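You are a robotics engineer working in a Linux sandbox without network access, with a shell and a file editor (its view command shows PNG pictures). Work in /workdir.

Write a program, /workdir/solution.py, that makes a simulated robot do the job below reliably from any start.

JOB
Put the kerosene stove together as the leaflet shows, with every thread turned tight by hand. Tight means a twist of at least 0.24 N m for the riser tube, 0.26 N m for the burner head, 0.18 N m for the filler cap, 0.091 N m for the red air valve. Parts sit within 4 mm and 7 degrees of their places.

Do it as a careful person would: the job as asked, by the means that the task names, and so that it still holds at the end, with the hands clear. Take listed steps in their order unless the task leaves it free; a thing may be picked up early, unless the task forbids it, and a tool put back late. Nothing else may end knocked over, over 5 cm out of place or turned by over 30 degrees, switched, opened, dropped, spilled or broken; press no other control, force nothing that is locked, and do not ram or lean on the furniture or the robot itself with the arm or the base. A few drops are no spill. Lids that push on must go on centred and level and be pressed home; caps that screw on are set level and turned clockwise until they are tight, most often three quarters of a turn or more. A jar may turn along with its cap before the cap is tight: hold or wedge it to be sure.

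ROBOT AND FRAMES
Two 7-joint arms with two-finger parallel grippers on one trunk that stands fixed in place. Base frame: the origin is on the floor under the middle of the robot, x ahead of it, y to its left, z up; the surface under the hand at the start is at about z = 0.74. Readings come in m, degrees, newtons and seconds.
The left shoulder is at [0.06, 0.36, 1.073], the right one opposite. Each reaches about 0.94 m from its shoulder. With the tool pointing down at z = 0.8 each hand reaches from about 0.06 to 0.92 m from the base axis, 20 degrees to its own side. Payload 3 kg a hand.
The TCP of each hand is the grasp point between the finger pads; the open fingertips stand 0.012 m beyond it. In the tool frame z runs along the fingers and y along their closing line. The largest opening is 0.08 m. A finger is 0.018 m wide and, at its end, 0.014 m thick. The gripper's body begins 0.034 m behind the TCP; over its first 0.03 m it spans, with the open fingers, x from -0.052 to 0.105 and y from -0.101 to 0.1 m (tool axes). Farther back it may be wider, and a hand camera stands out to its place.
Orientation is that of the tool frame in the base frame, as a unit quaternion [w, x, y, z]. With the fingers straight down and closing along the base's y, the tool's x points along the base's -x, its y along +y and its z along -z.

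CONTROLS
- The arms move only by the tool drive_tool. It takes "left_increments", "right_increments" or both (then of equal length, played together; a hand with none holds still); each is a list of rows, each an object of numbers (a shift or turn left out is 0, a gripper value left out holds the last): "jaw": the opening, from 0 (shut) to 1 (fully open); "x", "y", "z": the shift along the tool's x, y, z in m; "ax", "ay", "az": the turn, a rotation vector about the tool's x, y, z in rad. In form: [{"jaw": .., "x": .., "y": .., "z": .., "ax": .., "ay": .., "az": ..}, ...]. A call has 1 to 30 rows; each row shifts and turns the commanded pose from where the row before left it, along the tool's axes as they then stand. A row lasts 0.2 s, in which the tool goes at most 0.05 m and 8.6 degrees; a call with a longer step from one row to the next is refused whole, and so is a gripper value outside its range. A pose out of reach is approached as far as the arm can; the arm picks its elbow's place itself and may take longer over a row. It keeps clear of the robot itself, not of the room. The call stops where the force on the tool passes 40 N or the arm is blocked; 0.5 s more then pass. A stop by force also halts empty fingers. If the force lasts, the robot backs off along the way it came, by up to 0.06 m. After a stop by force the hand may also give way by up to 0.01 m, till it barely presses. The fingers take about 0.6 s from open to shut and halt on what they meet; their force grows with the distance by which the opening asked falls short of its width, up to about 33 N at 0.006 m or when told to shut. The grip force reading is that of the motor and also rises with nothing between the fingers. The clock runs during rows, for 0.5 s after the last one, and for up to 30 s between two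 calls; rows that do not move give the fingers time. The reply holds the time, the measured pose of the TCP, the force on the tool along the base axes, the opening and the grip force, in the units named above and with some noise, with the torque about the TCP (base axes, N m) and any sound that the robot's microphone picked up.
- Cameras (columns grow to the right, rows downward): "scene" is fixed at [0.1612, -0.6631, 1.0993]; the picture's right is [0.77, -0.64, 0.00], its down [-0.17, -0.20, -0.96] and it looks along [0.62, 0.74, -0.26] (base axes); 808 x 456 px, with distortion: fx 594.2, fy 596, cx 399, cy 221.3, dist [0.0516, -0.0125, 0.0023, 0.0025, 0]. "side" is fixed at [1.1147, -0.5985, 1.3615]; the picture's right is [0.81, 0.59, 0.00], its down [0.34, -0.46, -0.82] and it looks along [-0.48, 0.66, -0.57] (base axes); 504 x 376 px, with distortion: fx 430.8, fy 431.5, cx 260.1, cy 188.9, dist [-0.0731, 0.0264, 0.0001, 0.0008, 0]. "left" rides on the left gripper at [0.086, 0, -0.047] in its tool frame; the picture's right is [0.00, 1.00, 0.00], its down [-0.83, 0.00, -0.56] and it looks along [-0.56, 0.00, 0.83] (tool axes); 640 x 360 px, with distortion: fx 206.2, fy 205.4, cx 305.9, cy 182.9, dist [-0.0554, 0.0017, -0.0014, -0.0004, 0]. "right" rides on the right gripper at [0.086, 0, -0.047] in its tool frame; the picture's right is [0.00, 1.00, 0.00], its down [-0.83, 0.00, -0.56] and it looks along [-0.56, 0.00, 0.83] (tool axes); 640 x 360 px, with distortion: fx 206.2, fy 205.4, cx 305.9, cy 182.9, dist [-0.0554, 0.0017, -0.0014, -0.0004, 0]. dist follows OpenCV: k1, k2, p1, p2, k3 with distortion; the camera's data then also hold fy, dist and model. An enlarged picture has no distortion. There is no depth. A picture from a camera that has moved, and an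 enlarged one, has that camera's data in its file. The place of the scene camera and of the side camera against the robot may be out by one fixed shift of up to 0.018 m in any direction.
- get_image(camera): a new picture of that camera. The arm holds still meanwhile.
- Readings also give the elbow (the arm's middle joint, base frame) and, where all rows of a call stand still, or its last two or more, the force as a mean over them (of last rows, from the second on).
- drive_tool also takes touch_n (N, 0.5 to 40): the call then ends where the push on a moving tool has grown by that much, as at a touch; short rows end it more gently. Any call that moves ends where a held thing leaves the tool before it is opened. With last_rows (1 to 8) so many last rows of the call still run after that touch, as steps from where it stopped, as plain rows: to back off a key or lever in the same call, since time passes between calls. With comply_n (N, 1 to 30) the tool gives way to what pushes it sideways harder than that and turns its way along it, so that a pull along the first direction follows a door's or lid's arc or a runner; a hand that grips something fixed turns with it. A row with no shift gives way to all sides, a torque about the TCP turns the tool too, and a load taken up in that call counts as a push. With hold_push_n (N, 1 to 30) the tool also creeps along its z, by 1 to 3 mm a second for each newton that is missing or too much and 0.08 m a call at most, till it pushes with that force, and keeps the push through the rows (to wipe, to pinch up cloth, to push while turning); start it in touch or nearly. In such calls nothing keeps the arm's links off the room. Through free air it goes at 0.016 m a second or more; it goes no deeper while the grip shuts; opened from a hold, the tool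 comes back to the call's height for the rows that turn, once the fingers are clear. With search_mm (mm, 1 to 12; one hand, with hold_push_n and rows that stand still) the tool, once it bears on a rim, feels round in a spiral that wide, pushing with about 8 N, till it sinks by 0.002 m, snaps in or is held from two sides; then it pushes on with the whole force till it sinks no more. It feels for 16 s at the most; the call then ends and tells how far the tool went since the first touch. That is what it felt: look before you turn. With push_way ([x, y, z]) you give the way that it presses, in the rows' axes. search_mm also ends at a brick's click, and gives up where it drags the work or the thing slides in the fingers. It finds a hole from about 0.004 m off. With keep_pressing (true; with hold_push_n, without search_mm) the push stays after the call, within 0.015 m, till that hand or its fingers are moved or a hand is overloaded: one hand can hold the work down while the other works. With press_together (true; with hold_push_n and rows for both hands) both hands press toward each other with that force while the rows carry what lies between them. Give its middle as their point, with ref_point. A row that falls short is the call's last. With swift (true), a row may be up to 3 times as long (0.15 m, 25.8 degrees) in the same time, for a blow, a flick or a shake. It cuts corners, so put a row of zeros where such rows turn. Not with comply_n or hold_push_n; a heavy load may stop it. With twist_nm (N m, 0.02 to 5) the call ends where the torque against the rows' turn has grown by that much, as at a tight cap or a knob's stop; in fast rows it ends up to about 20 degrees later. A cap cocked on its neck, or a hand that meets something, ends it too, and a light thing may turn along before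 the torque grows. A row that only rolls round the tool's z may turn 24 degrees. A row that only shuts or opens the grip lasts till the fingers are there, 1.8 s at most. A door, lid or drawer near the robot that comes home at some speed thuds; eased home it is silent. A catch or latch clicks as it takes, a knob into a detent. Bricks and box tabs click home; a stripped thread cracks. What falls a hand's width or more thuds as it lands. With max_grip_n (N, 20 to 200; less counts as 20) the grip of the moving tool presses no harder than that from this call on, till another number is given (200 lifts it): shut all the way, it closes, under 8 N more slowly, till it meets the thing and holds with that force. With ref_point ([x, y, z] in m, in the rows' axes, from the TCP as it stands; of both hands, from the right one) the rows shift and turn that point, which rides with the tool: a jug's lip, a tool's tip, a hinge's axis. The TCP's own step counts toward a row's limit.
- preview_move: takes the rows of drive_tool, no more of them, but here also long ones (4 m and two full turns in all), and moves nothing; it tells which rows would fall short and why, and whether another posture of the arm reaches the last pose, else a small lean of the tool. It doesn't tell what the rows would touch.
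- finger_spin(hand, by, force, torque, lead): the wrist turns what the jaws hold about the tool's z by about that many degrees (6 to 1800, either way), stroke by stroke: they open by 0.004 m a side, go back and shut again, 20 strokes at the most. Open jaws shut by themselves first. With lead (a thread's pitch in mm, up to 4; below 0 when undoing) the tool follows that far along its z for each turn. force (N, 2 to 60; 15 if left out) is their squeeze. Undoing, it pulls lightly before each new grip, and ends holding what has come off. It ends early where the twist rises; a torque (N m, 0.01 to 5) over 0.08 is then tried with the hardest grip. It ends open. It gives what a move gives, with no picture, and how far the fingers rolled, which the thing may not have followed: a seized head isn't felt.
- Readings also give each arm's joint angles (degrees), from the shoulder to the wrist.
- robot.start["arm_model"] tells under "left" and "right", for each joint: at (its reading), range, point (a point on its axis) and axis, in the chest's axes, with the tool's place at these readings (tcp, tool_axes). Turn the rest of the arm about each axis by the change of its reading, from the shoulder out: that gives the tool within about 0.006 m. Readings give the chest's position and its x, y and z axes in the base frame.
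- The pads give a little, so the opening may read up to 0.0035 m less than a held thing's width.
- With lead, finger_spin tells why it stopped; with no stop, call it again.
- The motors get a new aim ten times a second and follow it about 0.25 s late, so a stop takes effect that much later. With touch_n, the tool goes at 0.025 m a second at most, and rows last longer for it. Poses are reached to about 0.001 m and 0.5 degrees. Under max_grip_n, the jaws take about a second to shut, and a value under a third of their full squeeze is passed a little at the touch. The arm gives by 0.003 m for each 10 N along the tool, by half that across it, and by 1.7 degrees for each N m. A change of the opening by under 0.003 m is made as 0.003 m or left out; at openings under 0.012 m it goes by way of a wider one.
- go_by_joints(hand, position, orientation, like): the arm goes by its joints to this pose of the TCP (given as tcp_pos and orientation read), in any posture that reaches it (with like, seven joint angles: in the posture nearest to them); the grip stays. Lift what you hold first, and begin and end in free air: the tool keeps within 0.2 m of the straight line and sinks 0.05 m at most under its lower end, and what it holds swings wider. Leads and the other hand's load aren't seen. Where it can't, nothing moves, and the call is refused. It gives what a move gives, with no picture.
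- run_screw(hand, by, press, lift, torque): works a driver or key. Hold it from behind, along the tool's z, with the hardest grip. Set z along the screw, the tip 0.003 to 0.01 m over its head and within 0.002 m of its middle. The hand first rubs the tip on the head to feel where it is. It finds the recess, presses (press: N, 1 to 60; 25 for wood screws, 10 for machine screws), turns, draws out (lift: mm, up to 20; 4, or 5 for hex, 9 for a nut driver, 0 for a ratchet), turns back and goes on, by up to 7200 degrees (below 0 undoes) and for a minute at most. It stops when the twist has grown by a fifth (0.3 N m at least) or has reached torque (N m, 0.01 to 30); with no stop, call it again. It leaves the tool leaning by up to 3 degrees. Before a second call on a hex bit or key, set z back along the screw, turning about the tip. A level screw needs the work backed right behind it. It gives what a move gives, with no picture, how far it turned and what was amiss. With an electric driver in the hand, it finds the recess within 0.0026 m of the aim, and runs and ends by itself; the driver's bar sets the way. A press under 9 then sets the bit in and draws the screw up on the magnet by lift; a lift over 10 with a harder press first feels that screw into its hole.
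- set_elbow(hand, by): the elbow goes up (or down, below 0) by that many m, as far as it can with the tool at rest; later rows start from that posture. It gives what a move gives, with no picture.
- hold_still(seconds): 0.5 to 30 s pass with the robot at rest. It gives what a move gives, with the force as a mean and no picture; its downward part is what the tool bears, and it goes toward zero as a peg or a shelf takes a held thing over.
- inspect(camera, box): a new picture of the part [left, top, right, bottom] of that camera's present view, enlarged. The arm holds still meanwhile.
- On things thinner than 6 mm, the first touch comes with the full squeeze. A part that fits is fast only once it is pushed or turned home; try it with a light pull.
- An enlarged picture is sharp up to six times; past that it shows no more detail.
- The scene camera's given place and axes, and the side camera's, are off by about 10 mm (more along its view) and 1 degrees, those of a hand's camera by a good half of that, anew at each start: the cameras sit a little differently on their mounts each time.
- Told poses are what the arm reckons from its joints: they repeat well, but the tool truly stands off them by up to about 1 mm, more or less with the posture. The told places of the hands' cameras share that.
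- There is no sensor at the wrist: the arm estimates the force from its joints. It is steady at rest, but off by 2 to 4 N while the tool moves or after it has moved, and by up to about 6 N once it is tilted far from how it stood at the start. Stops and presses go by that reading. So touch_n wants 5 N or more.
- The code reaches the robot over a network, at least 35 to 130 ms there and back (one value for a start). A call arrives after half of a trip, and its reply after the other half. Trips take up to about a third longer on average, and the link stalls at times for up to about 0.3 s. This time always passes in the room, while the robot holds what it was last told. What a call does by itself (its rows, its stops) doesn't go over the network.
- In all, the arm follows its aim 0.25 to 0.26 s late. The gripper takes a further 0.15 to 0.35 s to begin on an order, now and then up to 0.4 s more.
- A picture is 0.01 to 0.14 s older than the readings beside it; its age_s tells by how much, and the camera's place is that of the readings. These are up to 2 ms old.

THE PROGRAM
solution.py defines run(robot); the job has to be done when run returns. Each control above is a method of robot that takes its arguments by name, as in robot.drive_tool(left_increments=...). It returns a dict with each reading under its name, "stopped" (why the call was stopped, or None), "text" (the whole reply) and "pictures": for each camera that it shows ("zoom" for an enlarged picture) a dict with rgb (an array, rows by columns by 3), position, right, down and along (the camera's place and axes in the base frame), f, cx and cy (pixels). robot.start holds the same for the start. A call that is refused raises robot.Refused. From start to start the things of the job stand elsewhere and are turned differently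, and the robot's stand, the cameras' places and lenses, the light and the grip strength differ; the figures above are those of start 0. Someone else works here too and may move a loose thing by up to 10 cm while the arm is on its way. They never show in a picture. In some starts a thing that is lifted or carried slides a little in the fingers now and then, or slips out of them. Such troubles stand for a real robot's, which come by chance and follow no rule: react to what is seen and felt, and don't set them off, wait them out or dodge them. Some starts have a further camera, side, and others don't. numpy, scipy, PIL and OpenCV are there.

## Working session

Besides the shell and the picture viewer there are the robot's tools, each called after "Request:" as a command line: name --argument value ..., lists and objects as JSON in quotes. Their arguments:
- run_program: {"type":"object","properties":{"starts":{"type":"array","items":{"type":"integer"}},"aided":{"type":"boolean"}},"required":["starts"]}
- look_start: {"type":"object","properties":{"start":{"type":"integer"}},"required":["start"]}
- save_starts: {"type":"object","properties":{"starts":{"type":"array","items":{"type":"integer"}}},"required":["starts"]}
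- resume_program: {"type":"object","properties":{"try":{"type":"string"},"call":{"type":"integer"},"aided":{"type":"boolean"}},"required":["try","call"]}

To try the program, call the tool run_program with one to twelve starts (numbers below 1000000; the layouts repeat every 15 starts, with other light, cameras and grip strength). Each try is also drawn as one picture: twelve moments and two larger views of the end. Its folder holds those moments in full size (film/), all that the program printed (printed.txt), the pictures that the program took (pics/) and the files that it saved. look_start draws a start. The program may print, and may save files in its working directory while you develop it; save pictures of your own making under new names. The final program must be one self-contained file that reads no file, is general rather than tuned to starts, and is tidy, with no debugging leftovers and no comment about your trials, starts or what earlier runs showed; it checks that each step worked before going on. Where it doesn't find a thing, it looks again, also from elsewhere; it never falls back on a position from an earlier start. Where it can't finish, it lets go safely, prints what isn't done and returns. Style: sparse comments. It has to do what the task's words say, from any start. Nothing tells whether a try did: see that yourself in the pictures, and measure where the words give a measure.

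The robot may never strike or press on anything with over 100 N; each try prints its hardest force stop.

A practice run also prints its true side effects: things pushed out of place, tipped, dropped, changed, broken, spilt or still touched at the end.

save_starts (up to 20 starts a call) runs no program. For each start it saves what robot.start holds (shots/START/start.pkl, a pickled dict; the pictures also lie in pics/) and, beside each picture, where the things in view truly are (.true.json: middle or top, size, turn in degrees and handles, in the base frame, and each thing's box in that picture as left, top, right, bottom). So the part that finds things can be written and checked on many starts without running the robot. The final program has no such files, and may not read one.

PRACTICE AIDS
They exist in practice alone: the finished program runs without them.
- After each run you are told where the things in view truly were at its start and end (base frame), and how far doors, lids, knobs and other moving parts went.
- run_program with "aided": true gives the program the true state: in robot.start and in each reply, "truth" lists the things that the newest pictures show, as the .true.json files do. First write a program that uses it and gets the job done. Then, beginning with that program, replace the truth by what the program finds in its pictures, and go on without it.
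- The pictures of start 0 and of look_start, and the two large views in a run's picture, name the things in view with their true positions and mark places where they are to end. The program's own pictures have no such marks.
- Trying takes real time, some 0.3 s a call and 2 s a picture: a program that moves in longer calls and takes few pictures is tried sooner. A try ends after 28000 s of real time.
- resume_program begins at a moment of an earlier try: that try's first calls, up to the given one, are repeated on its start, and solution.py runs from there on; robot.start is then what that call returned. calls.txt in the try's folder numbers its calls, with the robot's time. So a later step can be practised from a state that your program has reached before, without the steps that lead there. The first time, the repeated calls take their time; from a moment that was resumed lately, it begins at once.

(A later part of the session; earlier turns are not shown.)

```bash
cd /workdir && cat src/a_geom.py src/b_models.py
```

```text
"""Assembles the kerosene stove in the order of its leaflet.

Every part has a 3-D model. The hand cameras are calibrated on the fingers, parts are found by
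colour and measured by fitting their models to the edges in enlarged pictures. Grasps and paths
are chosen with a model of the arms and of the things on the table.
"""
import collections
import contextlib
import functools
import itertools

import cv2
import numpy as np
from scipy.spatial import ConvexHull, cKDTree
from scipy.spatial.transform import Rotation

MM = 1e-3
DEG = np.pi / 180
EX, EY, EZ = np.eye(3)
EYE = np.eye(4)


# ---------------------------------------------------------------- poses

def norm(v):
    return np.linalg.norm(v, axis=-1)


def unit(v):
    v = np.asarray(v, float)
    return v / np.maximum(norm(v), 1e-12)[..., None]


def rot(vector):
    return cv2.Rodrigues(np.asarray(vector, float))[0]


def rotvec(R):
    return Rotation.from_matrix(R).as_rotvec()


def pose(p=(0, 0, 0), R=None):
    T = np.eye(4)
    T[:3, 3] = p
    if R is not None:
        T[:3, :3] = R
    return T


inv = np.linalg.inv


def apply(T, points):
    return np.asarray(points) @ T[:3, :3].T + T[:3, 3]


def shifted(T, by):
    T = np.array(T)
    T[..., :3, 3] += by
    return T


def turned(T, vector, about):
    R = rot(vector)
    return pose(about + R @ (T[:3, 3] - about), R @ T[:3, :3])


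def between(start, goal, count, about=np.zeros(3)):
    """Poses from start to goal in so many steps. The point `about` goes straight."""
    w = rotvec(start[:3, :3].T @ goal[:3, :3])
    a, b = apply(start, about), apply(goal, about)
    return np.array([pose(a + (b - a) * s, start[:3, :3] @ rot(w * s)) for s in np.linspace(0, 1, count + 1)]) @ pose(-about)


def spin(angle):
    return pose(R=rot(EZ * angle))


def spun_like(T, other):
    """T, turned about its own z to come nearest to the other pose."""
    R = T[:3, :3].T @ other[:3, :3]
    return T @ spin(np.arctan2(R[1, 0] - R[0, 1], R[0, 0] + R[1, 1]))


def lift(z):
    return pose(EZ * z)


def angle_between(a, b):
    return np.arctan2(norm(np.cross(a, b)), np.dot(a, b))


def swing(a, b):
    """The least rotation that takes direction a to b, as a vector."""
    axis = np.cross(a, b)
    if norm(axis) < 1e-9:
        axis = np.cross(a, [0.36, 0.48, 0.8])
    return unit(axis) * angle_between(a, b)


def heading(v):
    return np.arctan2(v[1], v[0])


def bearing(angle):
    return np.array([np.cos(angle), np.sin(angle), 0.0])


def wrap(angle, period=2 * np.pi):
    return (angle + period / 2) % period - period / 2


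# ---------------------------------------------------------------- shapes

class Lathe:
    """Solid of revolution. The profile (r, z in mm) runs outward, up and inward again."""

    def __init__(self, paint, profile, T=EYE):
        self.paint, self.T = paint, T
        self.a = np.array(profile, float) * MM
        self.b = np.roll(self.a, -1, 0)
        step = self.b - self.a
        self.length = norm(step)
        self.n = unit(step[:, ::-1] * [1, -1])
        self.real = self.a[:, 0] + self.b[:, 0] > 0
        z = self.a[:, 1]
        self.centre = apply(T, EZ * (z.min() + z.max()) / 2)
        self.radius = np.hypot(self.a[:, 0].max(), np.ptp(z) / 2)
        self.corners = apply(T, np.concatenate([revolve(self.a, np.full(len(z), k * np.pi / 2)) for k in range(4)]))

    def moved(self, T):
        return Lathe(self.paint, self.a / MM, T @ self.T)

    def edges(self, eye, step):
        """Points, tangents and outward directions of the creases and outlines that face the eye."""
        eye = apply(inv(self.T), eye)
        count = np.where(self.a[:, 0] > 0, np.clip(self.a[:, 0] * 2 * np.pi / step, 12, 160), 0).astype(int)
        i = np.repeat(np.arange(len(count)), count)
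        phi = np.concatenate([np.arange(n) * 2 * np.pi / max(n, 1) for n in count])
        points, before, after = (revolve(v, phi) for v in (self.a[i], self.n[i - 1], self.n[i]))
        front = [((eye - points) * n).sum(1) > 0 for n in (before, after)]
        sharp = (before * after).sum(1) < np.cos(24 * DEG)
        keep = (front[0] != front[1]) | (front[0] & sharp)
        rims = points, revolve(np.array([[1.0, 0.0]]), phi + np.pi / 2), unit(before + after), keep

        j = np.flatnonzero(self.real & (np.abs(self.n[:, 0]) > 0.05))
        count = np.clip(np.round(self.length[j] / step), 1, 60).astype(int)
        along = np.concatenate([(np.arange(n) + 0.5) / n for n in count])[:, None]
        j = np.repeat(j, count)
        a, n, d = self.a[j], self.n[j], (self.b - self.a)[j]
        cos = (n[:, 0] * a[:, 0] - n[:, 1] * (eye[2] - a[:, 1])) / (n[:, 0] * max(norm(eye[:2]), 1e-9))
        sides = []
        for sign in (-1, 1):
            phi = heading(eye) + sign * np.arccos(np.clip(cos, -1, 1))
            sides.append((revolve(a + along * d, phi), unit(revolve(d, phi)), revolve(n, phi), np.abs(cos) < 1))
        points, tangents, outward, keep = map(np.concatenate, zip(rims, *sides))
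        R = self.T[:3, :3]
        return apply(self.T, points), tangents @ R.T, outward @ R.T, keep

    def hit(self, origins, rays):
        """Distance along each ray to the surface, infinite where it misses."""
        o, d = apply(inv(self.T), origins), rays @ self.T[:3, :3]
        a, span = self.a[self.real], (self.b - self.a)[self.real]
        dz = np.where(np.abs(span[:, 1]) < 2e-6, 2e-6, span[:, 1])
        slope, z = span[:, 0] / dz, o[:, 2:] - a[:, 1]
        r, dr = a[:, 0] + slope * z, slope * d[:, 2:]
        A = (d[:, :2] ** 2).sum(1)[:, None] - dr ** 2
        B = (o[:, :2] * d[:, :2]).sum(1)[:, None] - r * dr
        C = (o[:, :2] ** 2).sum(1)[:, None] - r ** 2
        best = np.full(len(o), np.inf)
        with np.errstate(all='ignore'):
            root = np.sqrt(B * B - A * C)
            for t in ((-B - root) / A, (-B + root) / A):
                part = (z + t * d[:, 2:]) / dz
                best = np.minimum(best, np.where((t > 0) & (part >= 0) & (part <= 1), t, np.inf).min(1))
        return best

    def cloud(self, step):
        out = []
        for a, b, length in zip(self.a[self.real], self.b[self.real], self.length[self.real]):
            for p in np.linspace(a, b, int(length / step) + 1, endpoint=False):
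                out.append(revolve(p[None], np.linspace(0, 2 * np.pi, int(p[0] * 2 * np.pi / step) + 4)[:-1]))
        return apply(self.T, np.concatenate(out))


def revolve(rz, phi):
    return np.stack([rz[:, 0] * np.cos(phi), rz[:, 0] * np.sin(phi), rz[:, 1] + 0 * phi], 1)


class Convex:
    """Convex solid round some corners (mm)."""

    def __init__(self, paint, corners, T=EYE):
        self.paint = paint
        self.corners = apply(T, np.array(corners, float) * MM)
        self.hull = ConvexHull(self.corners)
        self.planes = self.hull.equations
        self.creases = sorted((*sorted(np.delete(self.hull.simplices[i], k)), i, j)
                              for i, row in enumerate(self.hull.neighbors) for k, j in enumerate(row)
                              if i < j and self.planes[i, :3] @ self.planes[j, :3] < 0.99)
        self.centre = self.corners.mean(0)
        self.radius = norm(self.corners - self.centre).max()

    def moved(self, T):
        return Convex(self.paint, self.corners / MM, T)

    def edges(self, eye, step):
        p, q, i, j = np.array(self.creases).T
        count = np.clip(np.round(norm(self.corners[q] - self.corners[p]) / step), 1, 60).astype(int)
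        along = np.concatenate([(np.arange(n) + 0.5) / n for n in count])[:, None]
        p, q, i, j = (np.repeat(v, count) for v in (p, q, i, j))
        d = self.corners[q] - self.corners[p]
        front = self.planes[:, :3] @ eye + self.planes[:, 3] > 0
        return self.corners[p] + along * d, unit(d), unit(self.planes[i, :3] + self.planes[j, :3]), front[i] | front[j]

    def hit(self, origins, rays):
        rate, height = rays @ self.planes[:, :3].T, origins @ self.planes[:, :3].T + self.planes[:, 3]
        t = -height / np.where(np.abs(rate) < 1e-12, 1e-12, rate)
        enter, leave = np.where(rate < 0, t, -np.inf).max(1), np.where(rate >= 0, t, np.inf).min(1)
        return np.where((enter < leave) & (leave > 0), np.maximum(enter, 0), np.inf)

    def cloud(self, step):
        out = []
        for triangle in self.corners[self.hull.simplices]:
            n = int(norm(triangle - np.roll(triangle, 1, 0)).max() / step) + 1
            out.append(np.array([(i, j, n - i - j) for i in range(n + 1) for j in range(n + 1 - i)]) / n @ triangle)
        return thin(np.concatenate(out), step * 0.7)


def block(paint, xs, ys, zs, T=EYE):
    return Convex(paint, list(itertools.product(xs, ys, zs)), T)


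def thin(points, step):
    return points[np.unique(np.round(points / step).astype(int), axis=0, return_index=True)[1]]


class Model:
    """A rigid thing. Its origin is the middle of its foot and its z is its axis. `folds` is 0 for a round thing."""

    def __init__(self, *solids, folds=0):
        self.solids, self.folds = solids, folds
        self.corners = np.concatenate([s.corners for s in solids])
        self.low, self.high = self.corners.min(0), self.corners.max(0)
        self.centre = (self.low + self.high) / 2 * ([1, 1, 1] if folds == 1 else EZ)
        self.radius = norm(self.corners - self.centre).max()

    def edges(self, eye, step):
        return map(np.concatenate, zip(*(s.edges(eye, step) for s in self.solids)))

    def hit(self, origins, rays):
        """For each ray the distance to the model and the number of the solid that it meets."""
        origins = np.broadcast_to(origins, rays.shape)
        distance, which = np.full(len(rays), np.inf), np.full(len(rays), -1)
        some = np.flatnonzero(norm(np.cross(self.centre - origins, rays)) < 1.1 * self.radius)
        for k, solid in enumerate(self.solids if len(some) else ()):
            near = some[norm(np.cross(solid.centre - origins[some], rays[some])) < solid.radius]
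            if len(near):
                t = solid.hit(origins[near], rays[near])
                closer = t < distance[near]
                distance[near[closer]], which[near[closer]] = t[closer], k
        return distance, which

    def cloud(self):
        step = float(np.clip(self.radius / 20, 2.5 * MM, 9 * MM))
        return thin(np.concatenate([s.cloud(step) for s in self.solids]), 0.7 * step)

    def tipping(self):
        """The tilt at which it topples from its foot."""
        return np.arctan2(norm(self.corners[self.corners[:, 2] < 0.1 * MM, :2]).max(), self.cloud[:, 2].mean())

    def rests(self):
        """The poses in which it can lie on a level top, upright first."""
        out = [EYE]
        for side in [EYE, spin(np.pi / 2)][:1 + (self.folds == 2)]:
            hull, weight = ConvexHull(apply(side, self.corners)[:, 1:]), self.cloud.mean(0)[1:]
            for ends, (ny, nz, offset) in zip(hull.points[hull.simplices], hull.equations):
                along = (ends - weight) @ [nz, -ny]
                if ny < 1e-6 and nz > -0.9 and np.ptp(along) > 0.3 * self.radius and along.min() < 2 * MM and along.max() > -2 * MM:
                    out.append(pose(-offset * EZ, rot(EX * np.arccos(np.clip(-nz, -1, 1)))) @ side)
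        return out


# ---------------------------------------------------------------- the stove and the hand (mm)

TABLE = 0.74
SOCKETS = [pose(bearing(a * DEG) * 88.2 * MM) @ lift(75.6 * MM) for a in (30, 150, 270)]
NECK = pose(bearing(210 * DEG) * 54.2 * MM) @ lift(100.7 * MM)
PUMP = spin(330 * DEG) @ pose([83.4 * MM, 0, 111.1 * MM], rot(EY * 40 * DEG))
BOSS = lift(88.8 * MM)


def mouth(outer, inner, depth):
    return [(outer, -0.6), (outer - 0.6, 0), (inner, 0), (inner, -depth), (0, -depth)]


def capped(radius, height, bevel):
    return [(radius, height - bevel), (radius - bevel, height)]


TANK = Model(
    Lathe('brass', [(0, 14), (75, 14), (77.7, 14.7), (79.3, 16.4), (79.9, 19), (79.9, 58.2), (79.2, 60.9), (77.4, 63.2),
                    (74.9, 64.9), (68, 69), (60, 72.8), (45, 76.6), (30, 79.6), (13, 81.3), (0, 81.5)]),
    Lathe('brass', [(0, -10), (14, -10), (14, 0), (4.55, 0), *capped(4.55, 10.9, 0.9), (0, 10.9)], BOSS),
    Lathe('brass', [(0, -35), (11.45, -35), *mouth(11.45, 7.66, 22)], NECK),
    Lathe('brass', [(0, -60), (10.4, -60), *mouth(10.4, 7.25, 38)], PUMP),
    *(Lathe('brass', [(0, -75.6), (9.6, -75.6), (9.6, -71.6), (8.45, -66.6), *mouth(8.45, 4.72, 28)], T) for T in SOCKETS),
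    folds=1)
STRAINER = Model(
    Lathe('black', [(0, 0), (7.05, 0), (7.05, 14), (0, 14)]),
    Lathe('grey', [(0, 14), (10.5, 14), (10.5, 23), (7.5, 23), (7.5, 22.9), (0, 22.9)]))
FILLER_CAP = Model(
    Lathe('brass', [(12, 0), (16.35, 0), *capped(16.35, 24, 1.5), (2.35, 24), *capped(2.35, 32, 0.7), (0, 32), (0, 20), (12, 20)]))
VALVE = Model(
    Lathe('red', [(2.8, 0), (5.8, 0), (5.8, 9), (2.8, 9)]),
    *(Convex('red', [(x, y, z) for y in (-1.75, 1.75) for x, z in ((4, 0.4), (13.8, 8.8), (13.9, 13), (9.1, 15.7), (4, 6.6))],
             spin(a)) for a in (0, np.pi)),
    folds=2)
PLUNGER = Model(
    Lathe('brown', [(0, 0), (5.3, 0), (6.85, 1.5), (6.85, 32), (0, 32)]),
    Lathe('brass', [(0, 32), (12, 32), (12, 40.1), (2.45, 40.1), (2.45, 50), (0, 50)]),
    Lathe('black', [(0, 50), (6.5, 50), (9.45, 52.2), (9.45, 61.8), (7, 65.1), (0, 65.1)]))
RISER = Model(
    Lathe('brass', [(5.1, 0), (12.2, 0), (12.9, 0.7), (12.9, 14.4), (12.3, 14.8), (12.9, 15.2), (12.9, 26.2), (3.9, 26.2),
                    *capped(3.9, 41.2, 1), (0, 41.2), (0, 14), (5.1, 14)]))
SPIRIT_CUP = Model(Lathe('copper', [(4.6, 0), (25.1, 0), (25.1, 12), (22.5, 12), (22.5, 2.9), (4.6, 2.9)]))
BURNER = Model(
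    Lathe('brown', [(4.5, 0), (9.3, 0), (9.3, 30), (29.1, 30), (29.1, 33), (23.55, 33), *capped(23.55, 44, 1.5), (15.5, 44),
                    *capped(15.5, 50, 1.5), (0, 50), (0, 14), (4.5, 14)]),
    Lathe('brass', [(0, 50), (6.1, 50), *capped(6.1, 60, 1.2), (0, 60)]))
INNER_CAP = Model(Lathe('steel', [(6.8, 0), (10.5, 0), *capped(10.5, 15.1, 1.5), (0, 15.1), (0, 12), (6.8, 12)]))
OUTER_CAP = Model(Lathe('black', [(16.3, 0), (19.7, 0), *capped(19.7, 27, 1.55), (0, 27), (0, 24), (16.3, 24)]))
WIND_GUARD = Model(Lathe('blue', [(25.2, 0), (28.7, 0), *capped(28.7, 33.9, 0.6), (25.2, 33.9)]))
LEG = Model(
    Lathe('steel', [(0, 0), (4.6, 0), (4.6, 146), (7.5, 149.8), (7.5, 153), (2.96, 153), (2.96, 158), (0.9, 162), (0, 162)]))
PAN_RING = Model(
    Lathe('black', [(60.1, 0), (78.1, 0), (78.1, 9.6), (60.1, 9.6)]),
    *(Lathe('black', [(4.3, 0), (12.9, 0), (12.9, 9.5), (4.3, 9.5)], pose(T[:3, 3] * [1, 1, 0])) for T in SOCKETS),
    *(block('black', (36.5, 76), (-2.9, 2.9), (2.3, 14.6), spin(a * DEG)) for a in (90, 210, 330)),
    folds=3)
SLOTS = [pose([x * MM, 0, 7 * MM]) for x in (-100, -55, -10)]
BLOCK = Model(
    block('wood', (-125, 125), (-30, 30), (0, 26.5)),
    *(Lathe('black', [(0, 26.4), (r, 26.4), (r, 26.6), (0, 26.6)], pose(EX * x * MM)) for x, r in ((35, 7.5), (92, 10.3))),
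    folds=1)
LEAFLET = Model(
    Convex('paper', [(x, y, z) for y in (-210, 210) for x, z in ((0, 1.5), (2, 0), (191, 265), (193, 263.5))]),
    Convex('paper', [(x, y, z) for y in (-145, 145) for x, z in ((8, 0), (185, 0), (185, 2), (8, 2))]),
    folds=1)


def fingers(opening):
    """Both fingers in the tool's frame."""
    sections = ([(8.76, -6.57, 0, 9.41), (8.76, 8.42, 0, 9.41), (7.63, 9.55, 0, 9.41)],
                [(8.79, -6.57, 9.41, 14.44), (8.79, 8.42, 9.41, 14.18), (7.66, 9.55, 9.41, 14.18)],
                [(8.87, -6.57, 7.71, 15.4), (10.69, -27, 19.48, 27.21)])
    return Model(*(Convex('black', [(s * x, y, z) for x, z, *ys in section for y in ys for s in (-1, 1)],
                          pose([0.92 * MM, 0, 0.2 * MM]) @ spin(a) @ pose(EY * opening / 2))
                   for section in sections for a in (0, np.pi)), folds=1)


# boxes round the hand, as x, y and z spans in the tool's frame
PALM = [((-23, 23), (-102, 102), (-60, -34)), ((-32, 32), (-104, 104), (-122, -60)), ((-53, -30), (-22, 22), (-83, -46))]
CAMERA_AND_WRIST = [((72, 107), (-14, 14), (-84, -48)), ((20, 80), (-7, 7), (-104, -64)),
                    ((-27, 27), (-98, 98), (-158, -114)), ((-42, 42), (-42, 42), (-290, -114))]


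def hand_boxes(opening):
    half = opening / 2 / MM
    finger = [((-9, 9), (half, half + 15), (-6, 12.5)), ((-10, 10), (half + 6, half + 21), (-17, -6)),
              ((-11, 11), (half + 12, half + 28), (-34, -17))]
    return np.array([*finger, *((x, (-y[1], -y[0]), z) for x, y, z in finger), *PALM, *CAMERA_AND_WRIST]) * MM


@functools.lru_cache(8)
def hand_in_view(opening):
    """What of the hand hides things from its own camera."""
    return Model(*fingers(opening).solids, *(block('grey', *b) for b in [*hand_boxes(opening)[[2, 5]] / MM, PALM[0]]))
```

```bash
cd /workdir && cat src/c_vision.py src/e_kin.py
```

```text
# ---------------------------------------------------------------- measuring in pictures

MOUNT = pose([0.086, 0, -0.047], np.array([EY, -unit([0.8275, 0, 0.5614]), unit([-0.5614, 0, 0.8275])]).T)
WAYS = 8

# hues as a line through (red, blue) tones, their spread, and the darkest and lightest tone; all relative to the table
PAINTS = {
    'table': ([(-0.05, 0), (0.06, 0)], 0.055, -1.1, 0.6),
    'black': ([(0.14, 0.02), (0.33, 0.05)], 0.08, -3, -0.3),
    'grey': ([(0.22, 0), (0.35, 0.03)], 0.07, -0.45, 2),
    'steel': ([(0, 0), (0.35, 0.03), (0.25, -0.05), (0.6, -0.4)], 0.07, -1.0, 2),
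    'blue': ([(-0.33, 0.27), (-0.1, 0.15), (-0.15, 0.3), (0.12, 0.19)], 0.07, -2, 1),
    'brass': ([(0.12, -0.35), (0.17, -0.7), (0.4, -0.65), (0.35, -0.3), (0.55, -0.8), (0.8, -1.6)], 0.11, -2, 2),
    'brown': ([(0.42, -0.24), (0.6, -0.4), (0.8, -0.65)], 0.1, -2, 0.3),
    'wood': ([(0.48, -0.27), (0.55, -0.4)], 0.08, -1.3, 0.5),
    'copper': ([(0.35, -0.12), (0.8, -0.36), (1.3, -0.8)], 0.11, -2, 2),
    'red': ([(0.65, 0.03), (1.0, -0.02), (1.45, -0.1)], 0.13, -2, 1),
    'paper': ([(0.25, 0.05), (0.35, -0.05), (0.45, -0.3)], 0.1, -0.5, 2),
}


class View:
    """A picture with its camera. `mount` is the true place of a hand camera on its tool."""

    def __init__(self, picture, mount=MOUNT):
        axes = Rotation.from_matrix(np.array([picture[k] for k in ('right', 'down', 'along')]).T).as_matrix()
        self.tool = pose(picture['position'], axes) @ inv(MOUNT)
        self.T = self.tool @ mount
        self.rgb = np.ascontiguousarray(picture['rgb'][..., :3])
        self.size = np.array(self.rgb.shape[1::-1])
        self.f = np.array([picture['f'], picture.get('fy', picture['f'])], float)
        self.c = np.array([picture['cx'], picture['cy']], float)
        self.dist = np.array(picture.get('dist', np.zeros(5)), float)
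        self.slopes = self.maps = None
        self.blinds = []  # the hand itself
        self.table_tone = np.zeros(3)

    @property
    def eye(self):
        return self.T[:3, 3]

    def project(self, points):
        return lens_project(apply(inv(self.T), points), self.f, self.c, self.dist)

    def rays(self, pixels):
        K = np.array([[self.f[0], 0, self.c[0]], [0, self.f[1], self.c[1]], [0, 0, 1]])
        flat = cv2.undistortPoints(np.asarray(pixels, float).reshape(-1, 1, 2), K, self.dist)[:, 0]
        return unit(np.c_[flat, np.ones(len(flat))]) @ self.T[:3, :3].T

    def on_level(self, pixels, z):
        rays = self.rays(pixels)
        return self.eye + rays * ((z - self.eye[2]) / np.minimum(rays[:, 2], -1e-3))[:, None]

    def inside(self, pixels, margin=3):
        return ((pixels > margin) & (pixels < self.size - 1 - margin)).all(-1)

    def pixel_size(self, point):
        return max(abs((point - self.eye) @ self.T[:3, 2]), 0.02) / self.f[0]

    def tones(self):
        """Logarithms of the brightness, of red over green and of blue over green."""
        r, g, b = cv2.split(np.log(cv2.GaussianBlur(self.rgb.astype(np.float32), (0, 0), 0.8) + 6))
        return cv2.merge([(r + g + b) / 3, r - g, b - g])

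    def likeness(self, paint):
        """From 0 to 1: how much each pixel looks like the paint."""
        hues, spread, darkest, lightest = PAINTS[paint]
        light, u, v = np.moveaxis(self.tones - self.table_tone.astype(np.float32), -1, 0)
        chart = np.full((400, 400), 255, np.uint8)
        cv2.polylines(chart, [np.int32(np.array(hues) * 100 + 200)], False, 0)
        chart = np.exp(-0.5 * (cv2.distanceTransform(chart, cv2.DIST_L2, 5) / (100 * spread)) ** 2)
        near = cv2.remap(chart, u * 100 + 200, v * 100 + 200, cv2.INTER_LINEAR, borderMode=cv2.BORDER_REPLICATE)
        return near * np.clip(1 + 4 * np.minimum(light - darkest, lightest - light), 0, 1)

    def gradients(self):
        if self.slopes is None:
            r, g, b = cv2.split((self.rgb.astype(np.float32) / 255) ** 0.75 * 255)
            planes = [cv2.GaussianBlur(p, (0, 0), s) for p, s in
                      (((r + g + b) / 3, 0.9), ((r - g) * 0.9, 1.3), ((r + g - 2 * b) * 0.4, 1.3))]
            self.slopes = [cv2.Sobel(cv2.merge(planes), cv2.CV_32F, dx, 1 - dx, scale=1 / 8) for dx in (1, 0)]
            self.grain = max(0.8, 2.2 * float(np.percentile(norm(self.slopes[0][::3, ::3]), 40)))
        return self.slopes

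    def strength(self, ridge):
        ridge = np.maximum(ridge, 0)
        return ridge / (ridge + self.grain)

    def edge_maps(self, blur):
        """For each direction a map of how near a sharp edge across it is, less the clutter round about."""
        if self.maps is None:
            gx, gy = self.gradients()
            self.maps = []
            for k in range(WAYS):
                c, s = np.float32(np.cos(k * np.pi / WAYS)), np.float32(np.sin(k * np.pi / WAYS))
                across, along = norm(gx * c + gy * s), norm(gy * c - gx * s)
                self.maps.append(self.strength(across - cv2.GaussianBlur(across, (0, 0), 3) - 0.7 * along - 0.2 * self.grain))
        near = [cv2.GaussianBlur(m, (0, 0), blur) for m in self.maps]
        return np.array([(m - 0.7 * cv2.GaussianBlur(m, (0, 0), 3 * blur + 2)) * blur for m in near])

    def crossings(self, pixels, normals, reach):
        """The three strongest edges along each normal: their offsets and strengths."""
        s = np.arange(-reach - 5, reach + 5.1, 0.5)
        tangents = normals[:, ::-1] * [1, -1]
        slopes = [0, 0]
        for aside in (-1.5, 0, 1.5):
            at = ((pixels + aside * tangents)[:, None] + s[:, None] * normals[:, None]).astype(np.float32)
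            for k, g in enumerate(self.gradients()):
                slopes[k] = slopes[k] + cv2.remap(g, at, None, cv2.INTER_LINEAR, borderMode=cv2.BORDER_REPLICATE) / 3
        across, along = (norm(slopes[0] * v[:, :1, None] + slopes[1] * v[:, 1:, None]) for v in (normals, tangents))
        ridge = across - cv2.GaussianBlur(across, (31, 1), 6, sigmaY=0.01)
        left, mid, right = ridge[:, :-2], ridge[:, 1:-1], ridge[:, 2:]
        peak = (mid > left) & (mid >= right) & (np.abs(s[1:-1]) <= reach)
        strength = peak * self.strength(mid - 0.5 * along[:, 1:-1] - 0.2 * self.grain)
        offset = s[1:-1] + 0.25 * (left - right) / np.minimum(left - 2 * mid + right, -1e-9) * peak
        best = np.argsort(-strength, 1)[:, :3]
        return np.take_along_axis(offset, best, 1), np.take_along_axis(strength, best, 1)


def lens_project(local, f, c, dist):
    depth = np.maximum(local[..., 2], 1e-3)
    x, y = local[..., 0] / depth, local[..., 1] / depth
    if dist.any():
        r2 = np.minimum(x * x + y * y, 5.0)
        g = 1 + dist[0] * r2 + dist[1] * r2 ** 2
        x, y = (x * g + 2 * dist[2] * x * y + dist[3] * (r2 + 2 * x * x),
                y * g + dist[2] * (r2 + 2 * y * y) + 2 * dist[3] * x * y)
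    return np.stack([x, y], -1) * f + c


def hidden(points, eye, things):
    rays = unit(eye - points)
    out = np.zeros(len(points), bool)
    for model, T in things:
        out |= model.hit(apply(inv(T), points), rays @ T[:3, :3])[0] < norm(eye - points)
    return out


def outline(view, model, T, others=(), spacing=5):
    """The model's visible edge points, with their pixels and their normals in the picture."""
    step = spacing * view.pixel_size(apply(T, model.centre))
    points, tangents, outward, keep = model.edges(apply(inv(T), view.eye), step)
    points, tangents, outward = apply(T, points[keep]), tangents[keep] @ T[:3, :3].T, outward[keep] @ T[:3, :3].T
    pixels = view.project(points)
    keep = view.inside(pixels)
    keep[keep] = ~hidden(points[keep] + 0.15 * MM * outward[keep], view.eye, [(model, T), *others, *view.blinds])
    points, pixels = points[keep], pixels[keep]
    along = unit(view.project(points + 0.1 * MM * tangents[keep]) - pixels)
    return points, pixels, along[:, ::-1] * [1, -1]


def search(view, model, T, shifts, others=(), blur=2.0, maps=None):
    """How well the model's edges fit the picture at each of the shifts."""
    points, _, normals = outline(view, model, T, others)
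    if len(points) < 10:
        return np.zeros(len(shifts))
    some = slice(None, None, len(points) // 250 + 1)
    way = np.round(np.arctan2(normals[some, 1], normals[some, 0]) * WAYS / np.pi).astype(int) % WAYS
    maps = view.edge_maps(blur) if maps is None else maps
    scores = []
    for part in np.array_split(shifts, len(shifts) // 2000 + 1):
        pixels = view.project(points[some] + part[:, None])
        u, v = np.moveaxis(np.clip(np.round(pixels), 0, view.size - 1).astype(int), -1, 0)
        scores.append((maps[way, v, u] * view.inside(pixels, 0)).mean(1))
    return np.concatenate(scores)


def grid(reach, step, axes=np.eye(3)):
    ticks = [np.arange(-int(r / step), int(r / step) + 1) * step for r in reach]
    return np.stack(np.meshgrid(*ticks, indexing='ij'), -1).reshape(-1, 3) @ axes.T


def refine(views, model, T, slack, others=(), axes=np.eye(3), prior=None, widths=(3, 2, 1.3, 1)):
    """Fits the pose to the edges. `slack`: how far it may shift along and turn about the axes, from the prior."""
    prior = T if prior is None else prior
    about = apply(prior, model.centre)
    stiffness = np.diag(1 / np.asarray(slack, float) ** 2)
    quality = 0.0
    for width in widths:
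        rows, centre = [], apply(T, model.centre)
        for view in views:
            points, pixels, normals = outline(view, model, T, others)
            if len(points) >= 10:
                grad = np.stack([((view.project(points + 1e-5 * a) - pixels) * normals).sum(1) / 1e-5 for a in np.eye(3)], 1)
                rows.append((np.c_[grad @ axes, np.cross(points - centre, grad) @ axes],
                             *view.crossings(pixels, normals, 3 * width + 1)))
        if not rows:
            return T, 0.0
        J, offsets, strengths = map(np.concatenate, zip(*rows))
        drift = np.r_[(centre - about) @ axes, rotvec(T[:3, :3] @ prior[:3, :3].T) @ axes]
        x = np.zeros(6)
        for _ in range(5):
            like = strengths * np.exp(-0.5 * ((offsets - (J @ x)[:, None]) / width) ** 2)
            like /= like.sum(1, keepdims=True) + 0.25
            weight = min(1.0, 120 * len(rows) / len(J)) / width ** 2
            x = np.linalg.solve(weight * (J.T * like.sum(1)) @ J + stiffness,
                                weight * J.T @ (like * offsets).sum(1) - stiffness @ drift)
        quality = (strengths * np.exp(-0.5 * ((offsets - (J @ x)[:, None]) / 1.2) ** 2)).max(1).mean()
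        T = shifted(turned(T, axes @ x[3:], centre), axes @ x[:3])
    return T, float(quality)


def locate(views, model, guesses, reach, slack, others=(), axes=np.eye(3), tries=3):
    """Searches round the guessed poses, then refines the best matches."""
    size = min(v.pixel_size(apply(guesses[0], model.centre)) for v in views)
    cells = np.prod([2 * r / size for r in reach if r > 0]) ** (1 / np.count_nonzero(reach))
    blur = float(np.clip(cells / (70 if np.count_nonzero(reach) < 3 else 22), 1.5, 6))
    shifts = grid(reach, blur * size, axes)
    maps = [v.edge_maps(blur) for v in views]
    found = []
    for guess in guesses:
        scores = sum(search(v, model, guess, shifts, others, maps=m) for v, m in zip(views, maps))
        for _ in range(tries):
            k = scores.argmax()
            found.append((scores[k], shifted(guess, shifts[k])))
            scores[norm(shifts - shifts[k]) < 3.5 * blur * size] = -1
    found.sort(key=lambda f: -f[0])
    widths = (max(2.5, 1.3 * blur), 2, 1.3, 1)
    return max((refine(views, model, T, slack, others, axes, widths=widths) for _, T in found[:tries]), key=lambda f: f[1])


def best_third(view, model, T, slack, others):
    """Fits a thing that looks much the same after a third of a turn."""
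    return max((refine([view], model, T @ spin(a * DEG), slack, others) for a in (0, 120, 240)), key=lambda f: f[1])


def sample(view, model, T, count=250):
    """Evenly spread points of the model as the camera sees it, their paints and the pixels that each stands for."""
    corners = view.project(apply(T, list(itertools.product(*zip(model.low, model.high)))))
    low, high = np.clip([corners.min(0), corners.max(0)], -view.size, 2 * view.size)
    step = max(np.sqrt(np.prod(high - low) / (3 * count)), 0.5)
    pixels = np.mgrid[low[0]:high[0] + step:step, low[1]:high[1] + step:step].reshape(2, -1).T
    rays = view.rays(pixels)
    distance, which = model.hit(apply(inv(T), view.eye), rays @ T[:3, :3])
    on = which >= 0
    return view.eye + rays[on] * distance[on, None], np.array([s.paint for s in model.solids])[which[on]], step ** 2


def lookup(view, image, points, outside=0.0):
    pixels = view.project(points)
    u, v = np.moveaxis(np.clip(np.round(pixels), 0, view.size - 1).astype(int), -1, 0)
    return np.where(view.inside(pixels, 0), image[v, u], outside)


def covered(view, things, step=3):
    """Mask of the pixels in which one of the things is."""
    pixels = np.mgrid[step // 2:view.size[1]:step, step // 2:view.size[0]:step][::-1].transpose(1, 2, 0)
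    rays = view.rays(pixels)
    mask = np.zeros(len(rays), np.uint8)
    for model, T in things:
        mask[np.isfinite(model.hit(apply(inv(T), view.eye), rays @ T[:3, :3])[0])] = 1
    return cv2.resize(mask.reshape(pixels.shape[:2]), tuple(view.size), interpolation=cv2.INTER_NEAREST)


def disc(radius):
    return cv2.getStructuringElement(cv2.MORPH_ELLIPSE, (2 * int(radius) + 1,) * 2)


def grown(mask, pixels):
    return cv2.dilate(np.uint8(mask), disc(pixels)) > 0


def colour_fit(view, model, T, others=()):
    """The share of the model that is in view, and how well the colours there agree with it."""
    points, paints, _ = sample(view, model, T)
    seen = view.inside(view.project(points)) & ~hidden(points, view.eye, [*others, *view.blinds])
    if seen.sum() < 5:
        return 0.0, 0.0
    agree = sum(lookup(view, view.likeness(p), points[seen & (paints == p)]).sum() for p in set(paints[seen]))
    return seen.mean(), agree / seen.sum()


# ---------------------------------------------------------------- the arm's kinematics

DOWN = np.diag([-1.0, 1.0, -1.0])
EASY_POSTURE = np.array([0, 35, 0, 90, 0, 60, -45]) * DEG
POSTURE_WEIGHT = np.array([0.0, 0.0, 1.0, 0.0, 0.5, 0.0, 0.0])

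# balls that fill the forearm: from the wrist toward the elbow, along the wrist's axis, toward the hand, and their radius
FOREARM = np.array([(0, -10, 0, 44), (0, 35, 0, 44), (0, 85, 0, 44), (0, 0, 44, 44), (55, 88, 0, 38), (110, 78, 0, 38),
                    (165, 50, 0, 46), (215, 10, 0, 54), (270, 0, 0, 56), (330, 0, 0, 62)]) * MM
UNDERSIDE = np.array([np.sin(a) * bearing(b) - np.cos(a) * EZ for a, n in ((0, 1), (0.7, 7), (1.4, 11))
                      for b in np.arange(n) * 2 * np.pi / n])


def aimed(yaw, pitch=0.0):
    """Tool axes, fingers down. The camera faces `yaw`; a positive pitch leans the fingers that way."""
    return rot(EZ * yaw) @ DOWN @ rot(-EY * pitch)


class Chain:
    """The joints of one arm. All methods take many postures at once."""

    def __init__(self, told, chest):
        self.zero = np.array(told['at']) * DEG
        self.points = apply(chest, told['point'])
        self.axes = unit(told['axis']) @ chest[:3, :3].T
        self.tool = chest @ pose(told['tcp'], Rotation.from_matrix(np.array(told['tool_axes']).T).as_matrix())
        self.low, self.high = np.array(told['range']).T * DEG + np.array([[4 * DEG], [-4 * DEG]])
        self.low[[3, 5]] = np.maximum(self.low[[3, 5]], [29 * DEG, 12 * DEG])  # stay off the stretched elbow and wrist
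        self.shoulder = self.points[1]

    def may_reach(self, goals):
        """A quick test by the length of the arm."""
        wrist = apply(inv(self.tool), self.points[4])
        shoulder = np.einsum('...ji,...j->...i', goals[..., :3, :3], self.shoulder - goals[..., :3, 3])
        span = np.hypot(norm(shoulder[..., :2]) - norm(wrist[:2]), shoulder[..., 2] - wrist[2])
        return span < norm(self.points[[1, 4]] - self.points[3]).sum()

    def forward(self, q):
        """Tool poses, and the points and axes of the joints."""
        R, p = np.tile(np.eye(3), (len(q), 1, 1)), np.zeros((len(q), 3))
        points, axes = [], []
        for k, (point, axis) in enumerate(zip(self.points, self.axes)):
            points.append(p + R @ point)
            axes.append(R @ axis)
            K, a = np.cross(np.eye(3), axis), (q[:, k] - self.zero[k])[:, None, None]
            R = R @ (np.eye(3) + np.sin(a) * K + (1 - np.cos(a)) * (K @ K))
            p = points[-1] - R @ point
        T = np.tile(EYE, (len(q), 1, 1))
        T[:, :3, :3], T[:, :3, 3] = R, p
        return T @ self.tool, np.stack(points, 1), np.stack(axes, 1)

    def forearm(self, q):
        """Points on the underside of the forearm and the wrist."""
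        _, points, axes = self.forward(q)
        inward = -np.sign(self.shoulder[1])  # the arms are mirror images
        frame = np.stack([axes[:, 4], inward * axes[:, 5], np.cross(axes[:, 5], axes[:, 6])], 1)
        frame[:, ::2] *= np.sign(((points[:, 3::3] - points[:, 5:6]) * frame[:, ::2]).sum(2, keepdims=True))
        centres = points[:, 5:6] + FOREARM[:, :3] @ frame
        return (centres[:, :, None] + FOREARM[:, 3, None, None] * UNDERSIDE).reshape(len(q), -1, 3)

    def follow(self, goals, q, rounds=25, ease=0.0):
        """Postures near q that reach the goals, and whether they do."""
        q = np.array(q)
        for k in range(rounds + 1):
            T, points, axes = self.forward(q)
            miss = np.c_[goals[:, :3, 3] - T[:, :3, 3], 0.3 * rotvec(goals[:, :3, :3] @ T[:, :3, :3].transpose(0, 2, 1))]
            if k == rounds or (not ease and np.abs(miss).max() < 0.05 * MM):
                return q, norm(miss) < 0.7 * MM
            J = np.concatenate([np.cross(axes, T[:, None, :3, 3] - points), 0.3 * axes], 2)
            miss *= np.minimum(1, 0.1 / np.maximum(norm(miss), 1e-9))[:, None]
            crowded = np.maximum(self.low + 0.3 - q, 0) - np.maximum(q - self.high + 0.3, 0)
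            wish = (POSTURE_WEIGHT * (EASY_POSTURE - q) + 6 * crowded) * ease * (k < rounds - 8)
            free = np.ones_like(q)
            for _ in range(2):
                Jf = J * free[..., None]
                rest = miss - np.einsum('nji,nj->ni', Jf, wish)
                push = np.linalg.solve(Jf.transpose(0, 2, 1) @ Jf + 1e-4 * np.eye(6), rest[..., None])
                step = (Jf @ push)[..., 0] + wish * free
                free = free * ~(((q <= self.low) & (step < 0)) | ((q >= self.high) & (step > 0)))
            q = np.clip(q + step * np.minimum(1, 0.35 / np.maximum(np.abs(step).max(1), 1e-9))[:, None], self.low, self.high)

    def solve(self, goals):
        """Easy postures for the goals, and whether they reach them."""
        goals = np.asarray(goals)
        q = np.tile(EASY_POSTURE, (len(goals), 1))
        wrist = goals[:, :3, 3] - 0.2 * goals[:, :3, 2] - self.shoulder
        ahead = self.forward(q[:1])[0][0, :3, 3] - self.shoulder
        q[:, 0] += np.sign(self.axes[0, 2]) * wrap(heading(wrist.T) - heading(ahead))
        T, _, axes = self.forward(q)
        twist = Rotation.from_matrix(T[:, :3, :3].transpose(0, 2, 1) @ goals[:, :3, :3]).as_quat()
        q[:, 6] += wrap(2 * np.arctan2(twist[:, 2], twist[:, 3])) * np.sign(axes[0, 6] @ T[0, :3, 2])
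        return self.follow(goals, np.clip(q, self.low, self.high), 32, 0.15)

    def strain(self, q):
        """Zero for a comfortable posture, about one at a joint's end."""
        slack = np.minimum(q - self.low, self.high - q)
        return (np.maximum(1 - slack / (22 * DEG), 0) ** 2).sum(-1)
```

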